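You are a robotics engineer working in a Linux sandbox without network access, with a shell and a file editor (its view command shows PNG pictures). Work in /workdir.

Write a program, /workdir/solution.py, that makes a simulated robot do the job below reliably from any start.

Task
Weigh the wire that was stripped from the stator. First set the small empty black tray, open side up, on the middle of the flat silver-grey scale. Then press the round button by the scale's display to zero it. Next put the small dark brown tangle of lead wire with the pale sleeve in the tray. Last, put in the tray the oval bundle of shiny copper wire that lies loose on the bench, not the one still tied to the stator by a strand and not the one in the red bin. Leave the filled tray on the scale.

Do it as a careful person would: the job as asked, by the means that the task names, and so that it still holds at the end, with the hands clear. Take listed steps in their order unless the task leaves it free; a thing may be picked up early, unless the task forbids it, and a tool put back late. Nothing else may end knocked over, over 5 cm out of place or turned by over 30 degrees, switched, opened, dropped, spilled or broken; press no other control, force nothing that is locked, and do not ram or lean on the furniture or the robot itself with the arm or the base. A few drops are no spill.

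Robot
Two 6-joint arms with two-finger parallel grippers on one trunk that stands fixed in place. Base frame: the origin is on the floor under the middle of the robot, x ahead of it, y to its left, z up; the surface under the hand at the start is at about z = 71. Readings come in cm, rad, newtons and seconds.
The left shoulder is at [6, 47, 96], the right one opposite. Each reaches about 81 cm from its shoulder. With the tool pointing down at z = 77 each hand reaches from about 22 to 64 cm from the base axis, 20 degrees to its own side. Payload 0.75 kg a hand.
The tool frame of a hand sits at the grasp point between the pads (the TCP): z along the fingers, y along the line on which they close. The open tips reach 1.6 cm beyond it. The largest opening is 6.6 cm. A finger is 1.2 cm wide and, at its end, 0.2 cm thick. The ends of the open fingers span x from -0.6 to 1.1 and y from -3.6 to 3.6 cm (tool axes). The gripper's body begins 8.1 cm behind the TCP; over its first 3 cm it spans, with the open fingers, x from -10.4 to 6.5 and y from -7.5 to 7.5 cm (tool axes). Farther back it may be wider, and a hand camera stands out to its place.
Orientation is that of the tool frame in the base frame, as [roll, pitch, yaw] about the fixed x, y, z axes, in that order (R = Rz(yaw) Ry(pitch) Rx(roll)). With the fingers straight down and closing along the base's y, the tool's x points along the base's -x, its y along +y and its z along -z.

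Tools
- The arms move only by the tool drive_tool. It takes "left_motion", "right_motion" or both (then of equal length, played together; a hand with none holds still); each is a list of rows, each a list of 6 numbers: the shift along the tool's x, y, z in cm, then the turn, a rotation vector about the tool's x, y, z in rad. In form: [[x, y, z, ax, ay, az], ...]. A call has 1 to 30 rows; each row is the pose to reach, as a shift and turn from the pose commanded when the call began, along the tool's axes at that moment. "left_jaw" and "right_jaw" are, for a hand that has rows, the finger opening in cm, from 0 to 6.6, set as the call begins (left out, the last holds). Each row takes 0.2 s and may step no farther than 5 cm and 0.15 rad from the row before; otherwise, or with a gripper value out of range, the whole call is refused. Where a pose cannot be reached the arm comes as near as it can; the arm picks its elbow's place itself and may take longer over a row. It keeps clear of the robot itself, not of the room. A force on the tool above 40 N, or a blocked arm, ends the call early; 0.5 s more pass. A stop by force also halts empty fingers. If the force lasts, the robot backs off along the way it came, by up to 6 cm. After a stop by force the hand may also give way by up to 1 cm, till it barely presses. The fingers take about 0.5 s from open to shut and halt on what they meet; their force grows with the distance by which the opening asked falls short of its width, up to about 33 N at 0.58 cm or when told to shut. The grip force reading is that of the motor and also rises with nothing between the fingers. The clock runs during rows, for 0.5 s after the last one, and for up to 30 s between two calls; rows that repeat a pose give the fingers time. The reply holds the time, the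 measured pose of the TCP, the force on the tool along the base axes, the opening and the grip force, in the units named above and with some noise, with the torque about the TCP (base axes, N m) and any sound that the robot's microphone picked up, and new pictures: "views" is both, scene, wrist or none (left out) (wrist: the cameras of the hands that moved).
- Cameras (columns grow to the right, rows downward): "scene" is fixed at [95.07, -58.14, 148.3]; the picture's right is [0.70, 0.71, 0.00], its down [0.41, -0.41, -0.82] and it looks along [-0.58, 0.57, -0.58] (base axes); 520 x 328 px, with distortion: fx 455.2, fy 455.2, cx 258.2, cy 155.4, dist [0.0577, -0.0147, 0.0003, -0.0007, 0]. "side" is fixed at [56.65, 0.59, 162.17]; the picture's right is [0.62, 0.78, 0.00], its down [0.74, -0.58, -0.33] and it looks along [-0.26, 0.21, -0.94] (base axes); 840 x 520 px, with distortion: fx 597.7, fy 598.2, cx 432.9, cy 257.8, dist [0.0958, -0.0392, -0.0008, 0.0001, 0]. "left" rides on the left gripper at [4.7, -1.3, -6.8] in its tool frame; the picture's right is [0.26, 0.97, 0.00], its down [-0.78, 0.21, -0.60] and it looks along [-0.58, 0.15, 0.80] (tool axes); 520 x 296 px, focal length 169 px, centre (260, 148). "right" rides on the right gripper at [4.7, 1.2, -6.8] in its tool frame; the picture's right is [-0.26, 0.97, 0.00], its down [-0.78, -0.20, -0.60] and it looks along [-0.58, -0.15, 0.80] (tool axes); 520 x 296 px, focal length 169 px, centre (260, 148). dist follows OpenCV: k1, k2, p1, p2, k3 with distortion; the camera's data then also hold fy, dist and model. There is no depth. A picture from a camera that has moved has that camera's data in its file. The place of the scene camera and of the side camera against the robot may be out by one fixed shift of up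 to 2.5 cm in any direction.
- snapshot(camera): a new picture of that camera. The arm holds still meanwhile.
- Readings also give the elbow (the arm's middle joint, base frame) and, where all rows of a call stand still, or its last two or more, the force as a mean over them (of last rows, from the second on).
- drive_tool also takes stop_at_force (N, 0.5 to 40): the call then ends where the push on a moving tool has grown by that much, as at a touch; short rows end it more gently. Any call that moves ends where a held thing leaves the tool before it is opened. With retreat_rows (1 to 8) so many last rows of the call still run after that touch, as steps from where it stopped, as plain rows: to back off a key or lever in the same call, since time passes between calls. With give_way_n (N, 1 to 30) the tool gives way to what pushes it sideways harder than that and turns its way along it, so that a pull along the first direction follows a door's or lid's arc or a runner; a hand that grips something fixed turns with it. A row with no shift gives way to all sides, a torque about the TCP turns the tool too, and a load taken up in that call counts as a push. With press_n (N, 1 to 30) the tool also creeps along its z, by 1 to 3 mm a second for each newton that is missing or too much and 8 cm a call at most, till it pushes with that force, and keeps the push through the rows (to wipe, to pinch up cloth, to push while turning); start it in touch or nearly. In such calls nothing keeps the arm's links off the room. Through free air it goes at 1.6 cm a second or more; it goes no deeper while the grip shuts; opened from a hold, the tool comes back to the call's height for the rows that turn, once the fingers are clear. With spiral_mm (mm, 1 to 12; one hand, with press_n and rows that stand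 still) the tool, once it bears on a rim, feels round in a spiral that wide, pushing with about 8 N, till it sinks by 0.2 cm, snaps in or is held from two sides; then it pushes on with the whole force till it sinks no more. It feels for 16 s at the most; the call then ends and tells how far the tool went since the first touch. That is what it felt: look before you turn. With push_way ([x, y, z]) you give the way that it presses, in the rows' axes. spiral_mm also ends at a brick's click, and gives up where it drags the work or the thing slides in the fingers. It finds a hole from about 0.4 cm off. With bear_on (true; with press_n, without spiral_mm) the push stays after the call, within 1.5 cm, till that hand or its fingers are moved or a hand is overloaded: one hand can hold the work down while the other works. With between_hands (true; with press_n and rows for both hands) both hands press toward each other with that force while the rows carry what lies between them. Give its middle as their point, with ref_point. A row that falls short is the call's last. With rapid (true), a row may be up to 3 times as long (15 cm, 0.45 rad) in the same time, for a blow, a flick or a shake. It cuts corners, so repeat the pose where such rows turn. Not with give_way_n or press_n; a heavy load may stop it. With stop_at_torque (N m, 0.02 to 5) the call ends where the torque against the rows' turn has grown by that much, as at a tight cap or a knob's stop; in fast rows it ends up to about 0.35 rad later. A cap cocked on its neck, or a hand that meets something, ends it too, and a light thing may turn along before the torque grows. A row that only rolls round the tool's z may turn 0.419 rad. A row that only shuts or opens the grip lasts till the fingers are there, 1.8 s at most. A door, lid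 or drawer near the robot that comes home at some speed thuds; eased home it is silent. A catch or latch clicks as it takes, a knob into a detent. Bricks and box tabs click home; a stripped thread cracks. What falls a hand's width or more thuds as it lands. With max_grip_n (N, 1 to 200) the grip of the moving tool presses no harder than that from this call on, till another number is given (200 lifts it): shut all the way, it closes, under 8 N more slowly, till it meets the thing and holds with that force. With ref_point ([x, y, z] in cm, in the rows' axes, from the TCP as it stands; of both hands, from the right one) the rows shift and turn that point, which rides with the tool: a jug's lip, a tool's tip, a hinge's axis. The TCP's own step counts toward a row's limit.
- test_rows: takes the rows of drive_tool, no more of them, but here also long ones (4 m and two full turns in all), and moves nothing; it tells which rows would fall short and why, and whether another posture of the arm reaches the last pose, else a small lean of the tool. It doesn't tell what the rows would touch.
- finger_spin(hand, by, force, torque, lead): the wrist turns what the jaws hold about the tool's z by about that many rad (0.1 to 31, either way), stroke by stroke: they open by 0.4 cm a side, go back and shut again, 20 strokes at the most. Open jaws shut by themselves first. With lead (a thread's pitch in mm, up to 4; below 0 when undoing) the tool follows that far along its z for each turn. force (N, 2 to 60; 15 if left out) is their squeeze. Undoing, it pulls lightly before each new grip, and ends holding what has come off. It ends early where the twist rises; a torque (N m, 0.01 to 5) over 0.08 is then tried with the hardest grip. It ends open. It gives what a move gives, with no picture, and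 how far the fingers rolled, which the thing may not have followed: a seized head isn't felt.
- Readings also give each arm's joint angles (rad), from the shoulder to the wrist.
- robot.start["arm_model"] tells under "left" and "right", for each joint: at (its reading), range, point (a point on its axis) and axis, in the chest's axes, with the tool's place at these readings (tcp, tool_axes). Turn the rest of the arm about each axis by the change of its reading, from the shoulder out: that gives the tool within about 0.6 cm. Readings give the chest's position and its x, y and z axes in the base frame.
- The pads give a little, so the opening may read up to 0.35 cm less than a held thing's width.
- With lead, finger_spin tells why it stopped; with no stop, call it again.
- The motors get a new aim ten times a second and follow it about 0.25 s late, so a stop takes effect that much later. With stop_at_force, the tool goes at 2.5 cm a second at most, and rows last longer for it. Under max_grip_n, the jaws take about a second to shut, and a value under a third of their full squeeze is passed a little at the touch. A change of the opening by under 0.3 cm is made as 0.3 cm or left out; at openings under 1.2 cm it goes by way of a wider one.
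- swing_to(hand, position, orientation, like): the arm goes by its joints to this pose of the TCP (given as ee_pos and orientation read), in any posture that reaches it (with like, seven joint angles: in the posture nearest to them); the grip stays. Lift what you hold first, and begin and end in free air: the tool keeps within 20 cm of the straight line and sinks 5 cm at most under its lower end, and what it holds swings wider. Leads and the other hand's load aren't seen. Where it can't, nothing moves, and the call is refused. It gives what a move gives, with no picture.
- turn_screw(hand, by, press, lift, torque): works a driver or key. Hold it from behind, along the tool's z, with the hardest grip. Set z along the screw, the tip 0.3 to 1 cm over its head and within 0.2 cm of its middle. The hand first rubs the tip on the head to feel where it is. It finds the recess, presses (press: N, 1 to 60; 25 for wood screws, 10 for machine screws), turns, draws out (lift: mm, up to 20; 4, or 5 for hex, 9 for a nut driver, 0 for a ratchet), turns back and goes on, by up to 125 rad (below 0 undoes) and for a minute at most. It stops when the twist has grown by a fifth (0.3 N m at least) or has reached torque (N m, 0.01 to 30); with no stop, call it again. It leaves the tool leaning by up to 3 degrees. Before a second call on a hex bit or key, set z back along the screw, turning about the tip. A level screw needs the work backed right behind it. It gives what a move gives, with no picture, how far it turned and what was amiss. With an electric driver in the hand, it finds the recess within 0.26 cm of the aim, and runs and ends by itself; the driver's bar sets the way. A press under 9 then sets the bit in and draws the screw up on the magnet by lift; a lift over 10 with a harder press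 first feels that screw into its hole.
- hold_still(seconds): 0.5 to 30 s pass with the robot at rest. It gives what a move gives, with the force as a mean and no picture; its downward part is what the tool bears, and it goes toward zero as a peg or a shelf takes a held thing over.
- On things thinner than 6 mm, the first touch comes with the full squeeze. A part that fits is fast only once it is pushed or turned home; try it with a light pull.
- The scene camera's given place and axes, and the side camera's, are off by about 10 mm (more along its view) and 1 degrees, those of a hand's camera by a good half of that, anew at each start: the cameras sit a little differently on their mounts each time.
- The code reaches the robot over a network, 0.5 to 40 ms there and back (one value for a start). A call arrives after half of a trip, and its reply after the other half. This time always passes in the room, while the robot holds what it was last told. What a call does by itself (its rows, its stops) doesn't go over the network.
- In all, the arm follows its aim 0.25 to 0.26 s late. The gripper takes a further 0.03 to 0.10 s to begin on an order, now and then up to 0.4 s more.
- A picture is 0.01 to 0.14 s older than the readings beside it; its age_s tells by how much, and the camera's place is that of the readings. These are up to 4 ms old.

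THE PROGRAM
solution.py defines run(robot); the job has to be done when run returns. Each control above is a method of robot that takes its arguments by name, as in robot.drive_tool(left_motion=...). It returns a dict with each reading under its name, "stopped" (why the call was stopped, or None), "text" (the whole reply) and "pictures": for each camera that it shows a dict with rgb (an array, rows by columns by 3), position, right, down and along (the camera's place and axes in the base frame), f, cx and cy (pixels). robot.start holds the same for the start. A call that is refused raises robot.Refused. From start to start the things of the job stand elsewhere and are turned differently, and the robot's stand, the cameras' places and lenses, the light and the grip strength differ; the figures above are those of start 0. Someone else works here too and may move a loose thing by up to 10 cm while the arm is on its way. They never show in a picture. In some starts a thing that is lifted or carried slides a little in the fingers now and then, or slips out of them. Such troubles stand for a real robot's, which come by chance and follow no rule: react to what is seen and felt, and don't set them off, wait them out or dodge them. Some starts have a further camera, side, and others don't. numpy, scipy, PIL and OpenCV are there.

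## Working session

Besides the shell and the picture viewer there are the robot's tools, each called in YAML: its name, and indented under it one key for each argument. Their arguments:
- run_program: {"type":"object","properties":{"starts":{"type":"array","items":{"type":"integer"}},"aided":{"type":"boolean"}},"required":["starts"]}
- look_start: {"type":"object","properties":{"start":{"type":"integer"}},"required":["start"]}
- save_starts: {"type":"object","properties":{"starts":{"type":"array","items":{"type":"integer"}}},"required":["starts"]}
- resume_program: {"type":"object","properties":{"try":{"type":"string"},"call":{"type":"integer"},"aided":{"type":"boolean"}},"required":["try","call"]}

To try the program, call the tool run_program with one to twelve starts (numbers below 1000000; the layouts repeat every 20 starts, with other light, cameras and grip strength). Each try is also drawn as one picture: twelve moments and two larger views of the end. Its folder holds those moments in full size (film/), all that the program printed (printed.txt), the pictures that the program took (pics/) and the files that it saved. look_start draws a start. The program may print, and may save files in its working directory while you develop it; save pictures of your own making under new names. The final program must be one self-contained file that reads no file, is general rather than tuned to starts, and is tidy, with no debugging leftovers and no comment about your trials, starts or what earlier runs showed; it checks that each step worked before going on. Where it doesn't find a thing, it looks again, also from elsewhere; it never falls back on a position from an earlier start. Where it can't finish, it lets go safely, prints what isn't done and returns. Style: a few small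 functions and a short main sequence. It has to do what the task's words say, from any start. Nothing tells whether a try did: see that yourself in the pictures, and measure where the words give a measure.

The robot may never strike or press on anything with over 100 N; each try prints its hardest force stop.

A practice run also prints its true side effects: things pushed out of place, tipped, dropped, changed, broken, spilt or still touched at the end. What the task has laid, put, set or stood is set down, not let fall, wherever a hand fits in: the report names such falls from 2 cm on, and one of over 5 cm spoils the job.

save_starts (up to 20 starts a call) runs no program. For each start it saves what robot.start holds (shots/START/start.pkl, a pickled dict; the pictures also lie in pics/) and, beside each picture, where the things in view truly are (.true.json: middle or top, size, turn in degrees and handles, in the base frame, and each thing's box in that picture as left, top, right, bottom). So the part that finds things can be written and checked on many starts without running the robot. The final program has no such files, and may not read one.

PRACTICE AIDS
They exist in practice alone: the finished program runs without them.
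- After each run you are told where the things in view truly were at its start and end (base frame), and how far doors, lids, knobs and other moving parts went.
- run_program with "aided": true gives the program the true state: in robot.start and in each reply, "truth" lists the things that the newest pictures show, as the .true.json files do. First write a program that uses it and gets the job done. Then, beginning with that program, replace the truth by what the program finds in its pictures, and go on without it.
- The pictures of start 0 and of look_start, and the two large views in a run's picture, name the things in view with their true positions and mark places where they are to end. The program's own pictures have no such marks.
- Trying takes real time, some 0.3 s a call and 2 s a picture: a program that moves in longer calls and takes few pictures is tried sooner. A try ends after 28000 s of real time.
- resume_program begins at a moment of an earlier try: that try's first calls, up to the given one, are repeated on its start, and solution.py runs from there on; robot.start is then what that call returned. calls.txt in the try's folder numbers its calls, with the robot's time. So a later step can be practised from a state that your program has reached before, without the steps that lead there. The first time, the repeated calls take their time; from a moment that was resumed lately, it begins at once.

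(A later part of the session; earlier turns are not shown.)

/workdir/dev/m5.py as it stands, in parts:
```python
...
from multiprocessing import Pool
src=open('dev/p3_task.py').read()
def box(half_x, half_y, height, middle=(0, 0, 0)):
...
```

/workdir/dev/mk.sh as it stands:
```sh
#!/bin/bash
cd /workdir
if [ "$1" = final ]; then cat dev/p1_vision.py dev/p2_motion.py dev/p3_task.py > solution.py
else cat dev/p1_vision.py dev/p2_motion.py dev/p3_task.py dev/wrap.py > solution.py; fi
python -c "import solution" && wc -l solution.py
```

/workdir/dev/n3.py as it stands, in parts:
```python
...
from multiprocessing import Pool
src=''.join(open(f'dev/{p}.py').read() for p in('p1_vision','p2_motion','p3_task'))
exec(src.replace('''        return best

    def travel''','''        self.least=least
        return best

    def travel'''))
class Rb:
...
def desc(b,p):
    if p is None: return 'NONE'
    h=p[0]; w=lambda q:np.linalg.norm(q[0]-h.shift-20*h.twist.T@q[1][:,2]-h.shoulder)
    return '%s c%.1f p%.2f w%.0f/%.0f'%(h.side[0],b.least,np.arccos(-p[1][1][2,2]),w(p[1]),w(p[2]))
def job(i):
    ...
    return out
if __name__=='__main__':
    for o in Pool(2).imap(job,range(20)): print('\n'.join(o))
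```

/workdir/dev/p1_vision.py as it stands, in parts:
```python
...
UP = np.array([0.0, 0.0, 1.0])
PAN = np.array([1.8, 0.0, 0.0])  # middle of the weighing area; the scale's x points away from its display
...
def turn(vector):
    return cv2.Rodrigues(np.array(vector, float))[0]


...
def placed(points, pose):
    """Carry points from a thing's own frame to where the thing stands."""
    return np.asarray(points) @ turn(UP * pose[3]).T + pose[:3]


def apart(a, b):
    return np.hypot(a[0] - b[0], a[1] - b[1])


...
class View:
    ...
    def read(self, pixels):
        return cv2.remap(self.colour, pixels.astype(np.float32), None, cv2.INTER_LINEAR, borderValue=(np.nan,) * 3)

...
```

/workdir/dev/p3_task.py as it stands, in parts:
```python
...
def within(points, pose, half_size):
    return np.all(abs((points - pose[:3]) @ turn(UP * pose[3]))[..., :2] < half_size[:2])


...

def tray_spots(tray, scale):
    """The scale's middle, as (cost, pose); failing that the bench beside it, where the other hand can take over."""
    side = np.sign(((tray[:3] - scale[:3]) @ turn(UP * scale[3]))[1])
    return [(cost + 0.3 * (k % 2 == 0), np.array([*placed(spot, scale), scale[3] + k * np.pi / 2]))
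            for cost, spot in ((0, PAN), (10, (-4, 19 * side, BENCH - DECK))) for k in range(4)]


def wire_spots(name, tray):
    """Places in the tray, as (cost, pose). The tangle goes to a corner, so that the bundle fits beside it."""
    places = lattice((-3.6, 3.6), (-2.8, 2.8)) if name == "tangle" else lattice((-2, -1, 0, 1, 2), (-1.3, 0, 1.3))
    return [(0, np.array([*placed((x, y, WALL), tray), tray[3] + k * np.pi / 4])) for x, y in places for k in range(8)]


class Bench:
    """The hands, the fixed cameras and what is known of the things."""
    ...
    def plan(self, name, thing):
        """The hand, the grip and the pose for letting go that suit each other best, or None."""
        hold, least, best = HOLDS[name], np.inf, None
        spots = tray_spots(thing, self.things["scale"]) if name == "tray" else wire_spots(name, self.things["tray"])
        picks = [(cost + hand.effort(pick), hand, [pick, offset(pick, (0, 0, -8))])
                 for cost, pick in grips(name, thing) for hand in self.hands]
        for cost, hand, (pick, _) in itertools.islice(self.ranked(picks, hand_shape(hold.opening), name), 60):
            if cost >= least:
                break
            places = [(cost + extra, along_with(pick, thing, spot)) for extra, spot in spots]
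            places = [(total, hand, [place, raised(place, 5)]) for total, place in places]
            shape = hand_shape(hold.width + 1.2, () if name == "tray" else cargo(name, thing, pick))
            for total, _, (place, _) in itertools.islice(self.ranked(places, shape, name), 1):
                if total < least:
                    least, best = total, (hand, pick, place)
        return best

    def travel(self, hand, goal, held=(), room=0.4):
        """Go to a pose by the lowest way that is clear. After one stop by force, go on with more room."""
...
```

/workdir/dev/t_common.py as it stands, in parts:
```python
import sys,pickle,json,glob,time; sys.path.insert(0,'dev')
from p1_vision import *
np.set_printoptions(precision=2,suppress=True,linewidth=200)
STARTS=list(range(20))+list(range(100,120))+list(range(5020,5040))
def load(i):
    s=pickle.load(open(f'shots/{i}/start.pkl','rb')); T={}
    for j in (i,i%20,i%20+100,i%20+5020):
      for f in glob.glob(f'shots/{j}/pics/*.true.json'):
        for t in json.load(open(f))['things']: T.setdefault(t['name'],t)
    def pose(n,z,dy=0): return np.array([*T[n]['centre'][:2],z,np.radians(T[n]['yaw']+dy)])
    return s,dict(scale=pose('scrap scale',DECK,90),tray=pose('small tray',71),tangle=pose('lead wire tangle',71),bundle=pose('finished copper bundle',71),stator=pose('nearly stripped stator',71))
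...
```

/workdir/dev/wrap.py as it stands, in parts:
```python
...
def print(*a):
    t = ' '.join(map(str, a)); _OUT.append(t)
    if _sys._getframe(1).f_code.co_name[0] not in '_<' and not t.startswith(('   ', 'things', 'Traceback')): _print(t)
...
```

```bash
cd /workdir; python - <<'E'
import re
p='dev/p3_task.py'; s=open(p).read()
old=s[s.index('def tray_spots'):s.index('def wire_spots')]
new='''def tray_spots(tray, scale):
    """The scale's middle, as (cost, pose); failing that a little short of it, where the other hand can take over."""
    side = np.sign(((tray[:3] - scale[:3]) @ turn(UP * scale[3]))[1])
    return [(cost + 0.3 * (k % 2 == 0), np.array([*placed(spot, scale), scale[3] + k * np.pi / 2]))
            for cost, spot in ((0, PAN), (10, PAN + (0, 4.5 * side, 0))) for k in range(4)]


'''
open(p,'w').write(s.replace(old,new))
E
cat > dev/n4.py <<'E'
import sys; sys.path.insert(0,'dev')
from t_common import load,STARTS,time
import numpy as np
from multiprocessing import Pool
src=''.join(open(f'dev/{p}.py').read() for p in('p1_vision','p2_motion','p3_task'))
exec(src.replace('''        return best

    def travel''','''        self.least=least
        return best

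    def travel'''))
class Rb:
    def __init__(s,st): s.start=st
def desc(b,p):
    if p is None: return 'NONE'
    h=p[0]; w=lambda q:np.linalg.norm(q[0]-h.shift-20*h.twist.T@q[1][:,2]-h.shoulder)
    return '%s c%.1f p%.2f w%.0f/%.0f'%(h.side[0],b.least,np.arccos(-p[1][1][2,2]),w(p[1]),w(p[2]))
def job(i):
    s,T=load(i); out=[]; rng=np.random.default_rng(i+100); n=0
    for k in range(10):
        b=Bench(Rb(s)); name='tray'
        for h in b.hands: h.twist=turn(np.radians(rng.normal(size=3)*3)); h.shift=rng.normal(size=3)*[.8,.8,.2]
        TT={n:p.copy() for n,p in T.items()}
        if k>3:
          while True:
            a=rng.uniform(0,6.28); TT[name][:2]=T[name][:2]+10*np.array([np.cos(a),np.sin(a)])
            if not(within(TT[name][:3],T['scale'],np.array([11,8.5])+9) or apart(TT[name],T['stator'])<14 or TT[name][0]>T['scale'][0]+4): break
        b.things.update(TT); p=b.plan(name,TT[name]); row=desc(b,p)
        if p and apart(p[2][0]+p[2][1]@p[1][1].T@(TT[name][:3]-p[1][0]),placed(PAN,T['scale']))>1:
            R=p[2][1]@p[1][1].T; t=np.r_[R@(TT[name][:3]-p[1][0])+p[2][0],TT[name][3]+np.arctan2(R[1,0],R[0,0])]
            b.things['tray']=t; p=b.plan(name,t); row+=' STAGE-> '+desc(b,p)
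        if 'NONE' in row or 'STAGE' in row or b.least>6: out.append(f'{i} {k} pan {placed(PAN,T["scale"])[:2].round()} tray {TT[name][:2].round()} '+row)
    return out
if __name__=='__main__':
    for o in Pool(2).imap(job,STARTS):
        if o: print('\n'.join(o))
E
time python dev/n4.py
```

```text
0 6 pan [43. 13.] tray [ 33. -17.] r c11.9 p0.50 w49/55 STAGE-> l c0.3 p0.00 w50/46
1 0 pan [48.  8.] tray [ 41. -14.] r c11.4 p0.50 w51/55 STAGE-> l c0.9 p0.25 w53/50
1 9 pan [48.  8.] tray [ 35. -21.] r c11.4 p0.50 w41/55 STAGE-> l c0.9 p0.25 w53/50
3 1 pan [48.  8.] tray [ 39. -20.] r c6.2 p0.50 w56/58
3 2 pan [48.  8.] tray [ 39. -20.] r c11.7 p0.50 w42/55 STAGE-> l c0.6 p0.00 w56/52
3 8 pan [48.  8.] tray [ 32. -27.] r c11.8 p0.50 w45/55 STAGE-> l c0.7 p0.25 w53/50
5 4 pan [48.  8.] tray [ 49. -30.] r c12.1 p0.50 w40/57 STAGE-> l c0.8 p0.25 w53/50
6 5 pan [43. 13.] tray [ 40. -20.] r c11.3 p0.25 w51/57 STAGE-> l c0.5 p0.00 w50/47
6 6 pan [43. 13.] tray [ 43. -19.] r c11.7 p0.25 w54/57 STAGE-> l c0.4 p0.00 w48/55
6 7 pan [43. 13.] tray [ 41. -20.] r c11.9 p0.50 w40/56 STAGE-> l c0.4 p0.00 w46/52
9 4 pan [48.  8.] tray [ 36. -24.] r c11.6 p0.50 w41/56 STAGE-> l c0.5 p0.00 w55/52
9 6 pan [48.  8.] tray [ 41. -23.] r c11.6 p0.50 w46/55 STAGE-> l c0.9 p0.25 w53/50
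9 7 pan [48.  8.] tray [ 46. -16.] r c11.6 p0.50 w54/55 STAGE-> l c1.0 p0.25 w54/51
15 6 pan [48.  8.] tray [ 31. -25.] r c12.0 p0.50 w47/56 STAGE-> l c0.8 p0.25 w53/50
15 8 pan [48.  8.] tray [ 46. -20.] r c11.5 p0.50 w38/55 STAGE-> l c0.4 p0.00 w55/52
100 5 pan [43. 13.] tray [ 36. -17.] r c11.0 p0.25 w50/56 STAGE-> l c0.5 p0.00 w48/46
100 7 pan [43. 13.] tray [ 25. -14.] l c19.2 p0.50 w56/53
101 7 pan [48.  8.] tray [ 34. -21.] r c11.5 p0.50 w42/56 STAGE-> l c0.3 p0.00 w55/52
101 9 pan [48.  8.] tray [ 36. -22.] r c11.4 p0.50 w42/56 STAGE-> l c0.8 p0.25 w53/50
103 0 pan [48.  8.] tray [ 39. -20.] r c11.7 p0.50 w41/56 STAGE-> l c0.5 p0.00 w55/52
103 1 pan [48.  8.] tray [ 39. -20.] r c11.6 p0.50 w43/55 STAGE-> l c1.1 p0.25 w54/51
103 9 pan [48.  8.] tray [ 41. -30.] r c11.9 p0.50 w32/55 STAGE-> l c0.4 p0.00 w55/52
105 1 pan [48.  8.] tray [ 44. -21.] r c11.6 p0.50 w45/55 STAGE-> l c0.3 p0.00 w54/51
105 3 pan [48.  8.] tray [ 44. -21.] r c11.8 p0.50 w45/56 STAGE-> l c0.8 p0.25 w53/50
106 4 pan [43. 13.] tray [ 40. -20.] r c12.2 p0.50 w54/56 STAGE-> l c0.3 p0.00 w49/55
106 5 pan [43. 13.] tray [ 36. -20.] r c12.2 p0.50 w51/57 STAGE-> l c0.3 p0.00 w49/46
106 6 pan [43. 13.] tray [ 43. -19.] r c11.8 p0.50 w42/55 STAGE-> l c0.3 p0.00 w49/45
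106 8 pan [43. 13.] tray [ 32. -18.] r c12.2 p0.50 w50/57 STAGE-> l c0.2 p0.00 w49/46
109 5 pan [48.  8.] tray [ 46. -13.] r c12.4 p0.50 w50/57 STAGE-> l c0.5 p0.00 w55/52
109 6 pan [48.  8.] tray [ 43. -21.] r c11.7 p0.50 w52/55 STAGE-> l c0.7 p0.00 w56/53
115 3 pan [48.  8.] tray [ 37. -16.] r c11.8 p0.50 w35/56 STAGE-> l c0.8 p0.25 w53/50
115 9 pan [48.  8.] tray [ 46. -11.] r c11.4 p0.50 w43/55 STAGE-> l c0.7 p0.00 w56/53
5020 5 pan [43. 13.] tray [ 33. -17.] r c11.8 p0.50 w48/55 STAGE-> l c0.5 p0.00 w48/44
5020 6 pan [43. 13.] tray [ 23. -11.] r c11.6 p0.25 w47/57 STAGE-> l c0.5 p0.00 w50/47
5020 8 pan [43. 13.] tray [ 32. -17.] r c12.0 p0.50 w50/56 STAGE-> l c0.5 p0.00 w50/48
5021 1 pan [48.  8.] tray [ 41. -14.] r c11.6 p0.50 w50/55 STAGE-> l c0.9 p0.25 w53/50
5021 7 pan [48.  8.] tray [ 39. -23.] r c11.8 p0.50 w42/56 STAGE-> l c0.4 p0.00 w54/51
5021 9 pan [48.  8.] tray [ 33. -19.] r c11.8 p0.50 w39/55 STAGE-> l c0.4 p0.00 w54/51
5023 0 pan [48.  8.] tray [ 39. -20.] r c11.7 p0.50 w42/55 STAGE-> l c0.6 p0.00 w56/52
5023 3 pan [48.  8.] tray [ 39. -20.] r c11.4 p0.25 w52/57 STAGE-> l c0.4 p0.00 w53/50
5023 4 pan [48.  8.] tray [ 45. -12.] r c11.7 p0.50 w43/56 STAGE-> l c0.8 p0.25 w52/49
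5023 9 pan [48.  8.] tray [ 44. -29.] r c12.1 p0.50 w39/56 STAGE-> l c1.0 p0.25 w54/51
5025 0 pan [48.  8.] tray [ 44. -21.] r c11.7 p0.50 w45/55 STAGE-> l c0.3 p0.00 w54/52
5025 5 pan [48.  8.] tray [ 35. -24.] r c11.8 p0.50 w44/55 STAGE-> l c0.3 p0.00 w53/50
5025 7 pan [48.  8.] tray [ 37. -27.] r c11.8 p0.50 w44/55 STAGE-> l c0.4 p0.00 w55/52
5026 4 pan [43. 13.] tray [ 45. -17.] r c11.9 p0.50 w44/55 STAGE-> l c0.4 p0.00 w49/45
5026 5 pan [43. 13.] tray [ 36. -20.] r c12.6 p0.50 w51/57 STAGE-> l c0.3 p0.00 w48/54
5026 6 pan [43. 13.] tray [ 44. -18.] r c11.9 p0.50 w42/55 STAGE-> l c0.4 p0.00 w47/53
5026 9 pan [43. 13.] tray [ 42. -19.] r c11.5 p0.25 w53/57 STAGE-> l c0.4 p0.00 w50/47
5029 5 pan [48.  8.] tray [ 44. -20.] r c11.4 p0.25 w49/57 STAGE-> l c0.9 p0.25 w54/51
5029 9 pan [48.  8.] tray [ 39. -24.] r c11.6 p0.50 w44/55 STAGE-> l c0.4 p0.00 w54/51
5035 3 pan [48.  8.] tray [ 37. -16.] r c12.1 p0.50 w50/56 STAGE-> l c0.5 p0.00 w54/51
5035 7 pan [48.  8.] tray [ 30. -23.] r c11.9 p0.50 w46/55 STAGE-> l c0.4 p0.00 w54/51
real	2m21.131s
user	4m35.115s
sys	0m1.542s
```

```bash
cd /workdir; dev/mk.sh; cp solution.py dev/solution_024.py; ls runs | tail -3; cat dev/ev.py; cat dev/wrap.py
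```

```text
1018 solution.py
023_start2009
023_start2010
023_start2011
import sys,glob,re
for d in sorted(sum([glob.glob(f'runs/{a}*') for a in sys.argv[1:]],[])):
    try: L=open(d+'/out.txt').read().split('\n')
    except OSError: continue
    out=[];tm=0;errs=[]
    for l in L:
        w=l.split()
        if l.startswith('find') and l.endswith('None'):
            if not (w[2].endswith('inspect') and w[1]!='tray'): out.append(w[1]+'@'+w[2].split('/')[-1]+'=None')
        elif l.startswith('find') and w[2].endswith('sightings') and w[1]!='scale': out.append(w[1]+'@sight')
        elif 'STOP' in l and 'None HEARD click' not in l: out.append(l.strip()[:50]+'..'+l[-14:])
        elif l.startswith('camera') and 'False' in l: out.append(l[:18])
        elif l.startswith('plan'): out.append('P'+w[1][:3]+(w[2][0] if len(w)>2 else ''))
        elif l.startswith('#') and len(w)>3 and w[3].endswith('touch') and 'tare' not in l:
            e=[float(x) for x in re.search(r'err \[([^]]*)',l).group(1).split()]
            if max(map(abs,e))>.8: out.append(f"{w[0]}{w[3].split('/')[-2]}err{e}")
        elif not re.match(r'#|find|plan|camera|calibrated|things|   |$',l): out.append(l[:110])
    print(d[5:],'|',' ; '.join(out))


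# ---- development wrapper
import pickle as _pk, time as _tm, traceback as _tb, sys as _sys
np.set_printoptions(precision=2, suppress=True, linewidth=200)
_LOG = []; _B = []; _TR = {}; _OUT = []; _print = print
def print(*a):
    t = ' '.join(map(str, a)); _OUT.append(t)
    if _sys._getframe(1).f_code.co_name[0] not in '_<' and not t.startswith(('   ', 'things', 'Traceback')): _print(t)
def _pack(v):
    d = dict(v.__dict__); c = d.pop("colour"); d["hid"] = np.packbits(np.isnan(c[..., 0]))
    d["rgb"] = np.clip(np.rint(np.exp(np.nan_to_num(c)) - 10), 0, 255).astype(np.uint8); return d
def _who(n=2):
    f = _sys._getframe(n); out = []
    while f and f.f_code.co_name not in ("run", "_run"):
        if not f.f_code.co_name.startswith(("_", "<")): out.append(f.f_code.co_name)
        f = f.f_back
    return "/".join(out[::-1])
class _Proxy:
    def __init__(s, r): s._r = r; s.start = r.start; s.Refused = r.Refused; s.n = 0; s.note(r.start)
    def note(s, rep):
        for t in rep.get("truth") or []:
            o = _TR.get(t["name"])
            if o and "centre" in t and (np.linalg.norm(np.subtract(o["centre"], t["centre"])) > 0.3) and t["name"] in ("small tray", "lead wire tangle", "finished copper bundle", "scrap scale", "nearly stripped stator"):
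                print("   TRUTH", t["name"], t["centre"], t.get("yaw"), t.get("tilt"))
            _TR[t["name"]] = t
    def __getattr__(s, k):
        def call(**kw):
            rep = getattr(s._r, k)(**kw); s.n += 1; s.note(rep)
            if rep.get("stopped") or rep.get("heard"): print("   #%d" % s.n, "STOP", rep.get("stopped"), "HEARD", rep.get("heard"))
            _LOG.append(dict(kind="call", n=s.n, name=k, kw=kw, reply={a: b for a, b in rep.items() if a != "pictures"}))
            return rep
        return call
def _wrap(cls, name, after):
    old = getattr(cls, name)
    def _new(self, *a, **k):
        r = old(self, *a, **k); after(self, r, *a, **k); return r
    setattr(cls, name, _new)
def _keep(tag, v, h=None):
    _LOG.append(dict(kind="view", tag=tag, who=_who(3), view=_pack(v), things=copy.deepcopy(_B[0].things), truth=dict(_TR), n=_B[0].robot.n,
                     hand=h and dict(pose=h.pose(), shift=h.shift, twist=h.twist, gap=float(h.reading("finger_gap")))))
def _ran(h, r, poses, touching=False):
    p, R = h.pose()
    print("#%d" % h.robot.n, "t%.0f" % h.reply["time_s"], h.side[0], _who(3), len(poses), "to", poses[-1][0], "err", p - poses[-1][0], "deg", np.degrees(turn_between(poses[-1][1], R)).round(1), "F", h.reading("force"), "gap", h.reading("finger_gap"))
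_wrap(Hand, "follow", _ran)
_wrap(Hand, "look", lambda h, v: _keep(h.side, v, h))
_wrap(Hand, "grip", lambda h, r, g: print("#%d" % h.robot.n, "grip", round(float(g), 2), "->", h.reading("finger_gap"), h.reading("grasp_force")))
_wrap(Hand, "calibrate", lambda h, r, *a: print("calibrated", h.side, h.shift, np.degrees(turn_between(np.eye(3), h.twist)), "mount", h.mount, len(h.first_views)))
_wrap(Bench, "picture", lambda b, v, c: _keep(c, v))
_wrap(Bench, "find", lambda b, r, n, *a: print("find", n, _who(3), None if r is None else np.r_[r[:3], np.degrees(r[3])]))
_wrap(Bench, "plan", lambda b, r, n, *a: print("plan None") if r is None else print("plan", n, r[0].side, "pick", r[1][0], "z", r[1][1][:, 2], "x", r[1][1][:, 0], "place", r[2][0], "z", r[2][1][:, 2], "x", r[2][1][:, 0]))
_wrap(Bench, "__init__", lambda b, r, *a: _B.append(b))
_vd = view_display
def view_display(*a):
    r = _vd(*a); _OUT.append("   display %s %s" % r); return r
_run = run
def run(robot):
    _LOG.clear(); _OUT.clear(); _B.clear(); _TR.clear(); t0 = _tm.process_time()
    try: _run(_Proxy(robot))
    except Exception: print(_tb.format_exc()); _print("CRASH", _tb.format_exc()[-200:])
    finally:
        print("things", {k: np.r_[v[:3], np.degrees(v[3])] for k, v in _B[0].things.items() if v is not None}, "cpu", round(_tm.process_time() - t0, 1))
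        open("out.txt", "w").write("\n".join(_OUT) + "\n")
        _pk.dump(_LOG, open("log.pkl", "wb"))
```

run_program:
  starts: [2003,2001]

```text
start 2003: the program ran to its end; ended at 177 s after 95 calls; force stops 0; side effects: none; picture: runs/024_start2003/film.png
truly, at the start (base frame, cm): small tray middle [39.3, -20.4, 72.5], turned -83.0 degrees; scrap scale pan top [47.8, 8.0, 72.8], turned -90.0 degrees; scrap scale tare button middle [37.4, 2.5, 72.9], slid to -0.0 (shut 0.0, open 0.2); lead wire tangle middle [49.9, 38.0, 72.2], turned 148.0 degrees; finished copper bundle middle [48.1, 26.5, 73.3], turned -91.0 degrees; terminal winding frame middle [36.6, 33.1, 79.2], turned -53.0 degrees; nearly stripped stator middle [33.3, 30.6, 79.1], turned -53.0 degrees; plain winding frame middle [30.0, 28.1, 79.1], turned -53.0 degrees; copper wire middle [35.7, 24.3, 77.1]; copper wire ball middle [22.1, 18.7, 72.8], turned -62.0 degrees; scrap scale middle [46.0, 8.0, 71.9], turned -90.0 degrees; broken plastic piece middle [64.4, 23.8, 72.8], turned -80.0 degrees; copper lead snip middle [22.1, -31.8, 71.2], turned 0.0 degrees; long bolt middle [31.6, -36.2, 71.4], turned 132.0 degrees; spring clip middle [61.3, -14.2, 72.6], turned -60.0 degrees; broken plastic piece middle [71.4, 26.1, 72.7], turned 110.0 degrees
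truly, at the end (base frame, cm): small tray middle [47.7, 7.6, 74.3], turned -1.0 degrees; scrap scale pan top [47.8, 8.0, 72.8], turned -90.0 degrees; scrap scale tare button middle [37.4, 2.5, 72.9], slid to -0.0 (shut 0.0, open 0.2); lead wire tangle middle [44.1, 4.1, 74.4], turned -180.0 degrees; finished copper bundle middle [46.7, 8.7, 75.5], turned -45.0 degrees; terminal winding frame middle [36.6, 33.1, 79.2], turned -53.0 degrees; nearly stripped stator middle [33.3, 30.6, 79.1], turned -53.0 degrees; plain winding frame middle [30.0, 28.1, 79.1], turned -53.0 degrees; long bolt middle [31.6, -36.2, 71.4], turned 132.0 degrees; copper wire middle [35.7, 24.3, 77.1]; copper lead snip middle [25.1, -39.9, 71.2], turned -70.0 degrees; copper lead snip middle [22.1, -31.8, 71.2], turned 0.0 degrees; pliers handle middle [56.8, -51.2, 72.1], turned to 0.0 degrees (shut 0.0, open 32.0); copper wire ball middle [22.1, 18.7, 72.8], turned -62.0 degrees; combination pliers middle [61.5, -52.2, 72.0], turned -138.0 degrees; copper bin middle [32.0, -75.5, 75.2], turned -90.0 degrees
truly, parts that move: scrap scale tare button slides from 0 (shut) to 2 (open) mm: -0 at the start, -0 to 2 on the way, -0 at the end; pliers handle turns from 0 (shut) to 32 (open) degrees: 0 at the start, 0 to 0 on the way, 0 at the end
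Trouble with 'set the tray on the scale': the tray isn't seen at its place
Done.

start 2001: the program ran to its end; ended at 162 s after 84 calls; force stops 0; side effects: none; picture: runs/024_start2001/film.png
truly, at the start (base frame, cm): small tray middle [41.1, -13.6, 72.5], turned 169.0 degrees; scrap scale pan top [47.8, 8.0, 72.8], turned -90.0 degrees; scrap scale tare button middle [37.4, 2.5, 72.9], slid to -0.0 (shut 0.0, open 0.2); lead wire tangle middle [51.9, 50.2, 72.2], turned -46.0 degrees; finished copper bundle middle [51.0, 24.1, 73.3], turned -91.0 degrees; plain winding frame middle [30.0, 28.1, 79.1], turned -53.0 degrees; terminal winding frame middle [36.6, 33.1, 79.2], turned -53.0 degrees; nearly stripped stator middle [33.3, 30.6, 79.1], turned -53.0 degrees; copper wire middle [35.7, 24.3, 77.1]; scrap scale middle [46.0, 8.0, 71.9], turned -90.0 degrees; copper wire ball middle [22.1, 18.7, 72.8], turned -62.0 degrees; spring clip middle [61.3, -14.2, 72.6], turned -60.0 degrees; copper lead snip middle [22.1, -31.8, 71.2], turned 0.0 degrees; long bolt middle [31.6, -36.2, 71.4], turned 132.0 degrees; plywood board middle [67.6, 7.3, 71.6], turned -89.0 degrees; copper lead snip middle [25.1, -39.9, 71.2], turned -70.0 degrees
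truly, at the end (base frame, cm): small tray middle [47.9, 8.0, 74.3], turned 179.0 degrees; scrap scale pan top [47.8, 8.0, 72.8], turned -90.0 degrees; scrap scale tare button middle [37.4, 2.5, 72.9], slid to -0.0 (shut 0.0, open 0.2); lead wire tangle middle [43.8, 4.9, 74.4], turned 176.0 degrees; finished copper bundle middle [50.5, 7.9, 75.5], turned 45.0 degrees; terminal winding frame middle [36.6, 33.1, 79.2], turned -53.0 degrees; nearly stripped stator middle [33.3, 30.6, 79.1], turned -53.0 degrees; plain winding frame middle [30.0, 28.1, 79.1], turned -53.0 degrees; long bolt middle [31.6, -36.2, 71.4], turned 132.0 degrees; copper wire middle [35.7, 24.3, 77.1]; copper lead snip middle [25.1, -39.9, 71.2], turned -70.0 degrees; copper lead snip middle [22.1, -31.8, 71.2], turned 0.0 degrees; pliers handle middle [56.8, -51.2, 72.1], turned to 0.0 degrees (shut 0.0, open 32.0); copper wire ball middle [22.1, 18.7, 72.8], turned -62.0 degrees; copper bin middle [32.0, -75.5, 75.2], turned -90.0 degrees; combination pliers middle [61.5, -52.2, 72.0], turned -138.0 degrees
truly, parts that move: scrap scale tare button slides from 0 (shut) to 2 (open) mm: -0 at the start, -0 to 2 on the way, -0 at the end; pliers handle turns from 0 (shut) to 32 (open) degrees: 0 at the start, 0 to 0 on the way, 0 at the end
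Done.
```

```bash
cd /workdir; python dev/ev.py 024; grep -n "carry\|plan\|find tray" runs/024_start2003/out.txt | head -50 | cut -c1-220
```

```text
024_start2001 | Ptrar ; Ptanl ; Pbunl ; Done.
024_start2003 | Ptrar ; Ptrar ; Trouble with 'set the tray on the scale': the tray isn't seen at its place ; Ptral ; Ptanl ; Pbunl ; #84takeerr[0.56, -0.0, 0.9] ; Done.
15:find tray persist/survey [ 41.08 -23.73  71.     5.1 ]
20:plan tray right pick [ 33.82 -24.56  73.54] z [ 0.04 -0.48 -0.88] x [-0.08  0.87 -0.48] place [47.83 -6.22 75.34] z [ 0.48  0.   -0.88] x [-0.88 -0.01 -0.48]
23:find tray persist/put/approach/close_look [ 38.95 -22.61  71.    96.84]
24:plan tray right pick [ 32.71 -23.55  73.54] z [ 0.06 -0.48 -0.88] x [-0.1   0.87 -0.48] place [47.82 -5.22 75.34] z [ 0.48  0.   -0.88] x [-0.88 -0.01 -0.48]
26:find tray persist/put/approach/close_look [ 39.05 -22.75  71.    96.8 ]
28:#24 t47 r persist/put/carry/travel 7 to [ 32.52 -21.3   77.92] err [0.24 0.06 0.09] deg [ 0.1 -0.5 -0.2] F [ -8.4 -13.    3.6] gap 3.6
29:#25 t50 r persist/put/carry/take/touch 9 to [ 32.81 -23.68  73.54] err [0.02 0.29 0.46] deg [-0.  -0.5  0.1] F [ 4.6 13.  12.6] gap 3.55
30:#26 t51 r persist/put/carry/take/touch 2 to [ 32.81 -23.68  74.29] err [-0.   -0.05 -0.07] deg [-0.1  0.2 -0.3] F [  8.2   9.4 -10.3] gap 3.6
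32:#28 t54 r persist/put/carry/move 5 to [ 32.81 -23.68  80.13] err [-0.12 -0.12 -0.26] deg [-0.   0.3 -0.3] F [  9.2  11.1 -10.1] gap 0.34
33:#29 t59 r persist/put/carry/set_down/travel 19 to [47.82 -5.22 79.13] err [-0.2   0.04 -0.19] deg [-0.6  0.2  0.2] F [-15.2 -19.6   2.9] gap 0.34
34:#30 t61 r persist/put/carry/set_down/touch 5 to [47.82 -5.22 76.03] err [-0.21 -0.22 -0.2 ] deg [-0.8  0.4  0.3] F [-11.7 -15.2   4.8] gap 0.34
36:#32 t66 r persist/put/carry/let_go/move 6 to [47.59 -5.43 82.83] err [-0.01 -0.09 -0.38] deg [ 0.2  0.1 -0. ] F [-0.9 -2.  -8.3] gap 2.04
40:find tray persist/put/inspect [47.09  0.64 72.8   0.97]
44:plan tray left pick [47.27  6.95 75.38] z [ 0.25  0.   -0.97] x [-0.97 -0.02 -0.25] place [47.81 11.9  75.38] z [ 0.25  0.   -0.97] x [-0.97 -0.01 -0.25]
46:find tray persist/put/approach/close_look [47.32  0.97 72.8   1.54]
48:#39 t80 l persist/put/carry/travel 6 to [46.2   7.25 80.22] err [-0.19 -0.33 -0.06] deg [-0.1  0.3 -0.1] F [ 1.4 -2.5  5.5] gap 3.6
49:#40 t83 l persist/put/carry/take/touch 8 to [47.43  7.29 75.38] err [ 0.02  0.04 -0.  ] deg [ 0.1 -0.2 -0.2] F [-12.7  11.8   5.1] gap 3.6
50:#41 t84 l persist/put/carry/take/touch 1 to [47.43  7.29 75.67] err [ 0.05 -0.02 -0.15] deg [ 0.1  0.1 -0.2] F [-5.2  3.2 -6. ] gap 3.6
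52:#43 t87 l persist/put/carry/move 4 to [47.43  7.29 79.58] err [-0.02  0.17 -0.85] deg [ 0.4  0.3 -0.1] F [ 11.3 -10.1  -9.4] gap 0.34
53:#44 t88 l persist/put/carry/set_down/travel 2 to [47.81 11.9  78.58] err [-0.18 -0.09 -0.11] deg [0.2 0.6 0.3] F [ 17.5 -14.3  -9.7] gap 0.34
54:#45 t90 l persist/put/carry/set_down/touch 5 to [47.81 11.9  75.48] err [ 0.18 -0.08  0.61] deg [-0.3 -0.7 -0.5] F [ 3.6 -3.   3.2] gap 0.34
56:#47 t94 l persist/put/carry/let_go/move 7 to [47.98 11.84 83.03] err [0.1  0.03 0.46] deg [-0.5 -0.5  0. ] F [ 3.1 -1.5 -7.6] gap 2.04
60:find tray persist/put/inspect [47.33  4.7  72.8  -0.95]
75:plan tangle left pick [50.44 34.41 73.09] z [-0.12 -0.16 -0.98] x [-0.81  0.58  0.  ] place [44.11  2.13 75.27] z [-0.   -0.2  -0.98] x [-1.    0.02  0.  ]
79:#65 t121 l persist/put/carry/travel 3 to [50.72 35.84 77.99] err [ 0.21 -0.17  0.43] deg [-0.3 -0.6 -0.1] F [-17.4   0.6   2.9] gap 4.99
80:#66 t122 l persist/put/carry/move 1 to [50.72 35.84 77.99] err [-0.12  0.01  0.06] deg [ 0.   0.  -0.3] F [ 2.6 -1.1  4.6] gap 4.99
81:#67 t124 l persist/put/carry/take/touch 9 to [50.13 35.04 73.09] err [0.14 0.25 0.38] deg [-0.1  0.1 -0. ] F [-0.9  2.5 14. ] gap 4.96
82:#68 t125 l persist/put/carry/take/touch 2 to [50.13 35.04 73.76] err [ 0.03  0.12 -0.28] deg [0.1 0.2 0.1] F [14.1 -1.  -8.6] gap 4.99
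84:#70 t129 l persist/put/carry/move 7 to [50.13 35.04 81.33] err [-0.08  0.11 -0.5 ] deg [0.1 0.5 0.1] F [ 0.3  0.4 -9.2] gap 2.2
85:#71 t133 l persist/put/carry/set_down/travel 16 to [44.11  2.13 80.33] err [ 0.17  0.44 -0.67] deg [ 1.5 -0.7 -0.2] F [ 19.8 -18.4  -5.3] gap 2.2
86:#72 t134 l persist/put/carry/set_down/move 1 to [44.11  2.13 80.33] err [-0.13 -0.03 -0.05] deg [-0.   0.3  0.3] F [ 19.3 -17.5  -5.6] gap 2.2
87:#73 t137 l persist/put/carry/set_down/touch 8 to [44.11  2.13 75.51] err [ 0.   -0.22  0.58] deg [-0.2  0.1  0.1] F [-5.1  4.9  3.8] gap 2.2
89:#75 t141 l persist/put/carry/let_go/move 7 to [44.1   1.9  83.06] err [ 0.06  0.05 -0.01] deg [ 0.1 -0.1 -0. ] F [-0.5  0.8 -9. ] gap 3.4
93:find tray persist/put/inspect [47.35  4.67 72.8  -1.16]
96:plan bundle left pick [48.04 23.5  73.86] z [-0.36 -0.27 -0.89] x [-0.16  0.96 -0.23] place [47.72  5.83 76.04] z [-0.1  -0.44 -0.89] x [-0.74  0.63 -0.23]
100:#82 t153 l persist/put/carry/travel 7 to [50.71 23.81 78.32] err [-0.05  0.21 -0.37] deg [0.4 0.2 0.2] F [24.6 -5.2 -7.7] gap 6.6
101:#83 t154 l persist/put/carry/move 1 to [50.71 23.81 78.32] err [ 0.04 -0.04  0.03] deg [ 0.1 -0.2  0.1] F [ 6.6 -1.3 -7.8] gap 6.6
102:#84 t156 l persist/put/carry/take/touch 8 to [48.88 22.5  73.86] err [ 0.56 -0.    0.9 ] deg [-0.1 -0.7  0. ] F [14.7 -1.1  9.6] gap 6.53
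103:#85 t158 l persist/put/carry/take/touch 2 to [48.88 22.5  75.05] err [ 0.1  -0.02 -0.1 ] deg [ 0.3  0.1 -0.3] F [ 20.4  -6.8 -10.7] gap 6.6
105:#87 t161 l persist/put/carry/move 7 to [48.88 22.5  82.85] err [ 0.04 -0.01 -0.19] deg [ 0.4 -0.1 -0.2] F [ 0.5 -0.1 -9.1] gap 5.16
106:#88 t164 l persist/put/carry/set_down/travel 9 to [47.72  5.83 81.85] err [0.01 0.11 0.4 ] deg [ 0.4 -0.2 -0.5] F [-15.4  11.8   3.8] gap 5.16
107:#89 t165 l persist/put/carry/set_down/move 1 to [47.72  5.83 81.85] err [ 0.03 -0.1   0.15] deg [-0.1 -0.2  0. ] F [ 2.9 -0.8  4.9] gap 5.16
108:#90 t167 l persist/put/carry/set_down/touch 8 to [47.72  5.83 77.03] err [ 0.07 -0.28  0.08] deg [-0.4  0.   0.2] F [-16.8  11.2   4.1] gap 5.16
110:#92 t171 l persist/put/carry/let_go/move 6 to [47.8   5.53 84.11] err [ 0.06  0.   -0.46] deg [0.2 0.2 0.2] F [13.1 -8.3 -6.5] gap 6.36
113:find tray persist/put/inspect [ 47.27   5.21  72.8  178.04]
```

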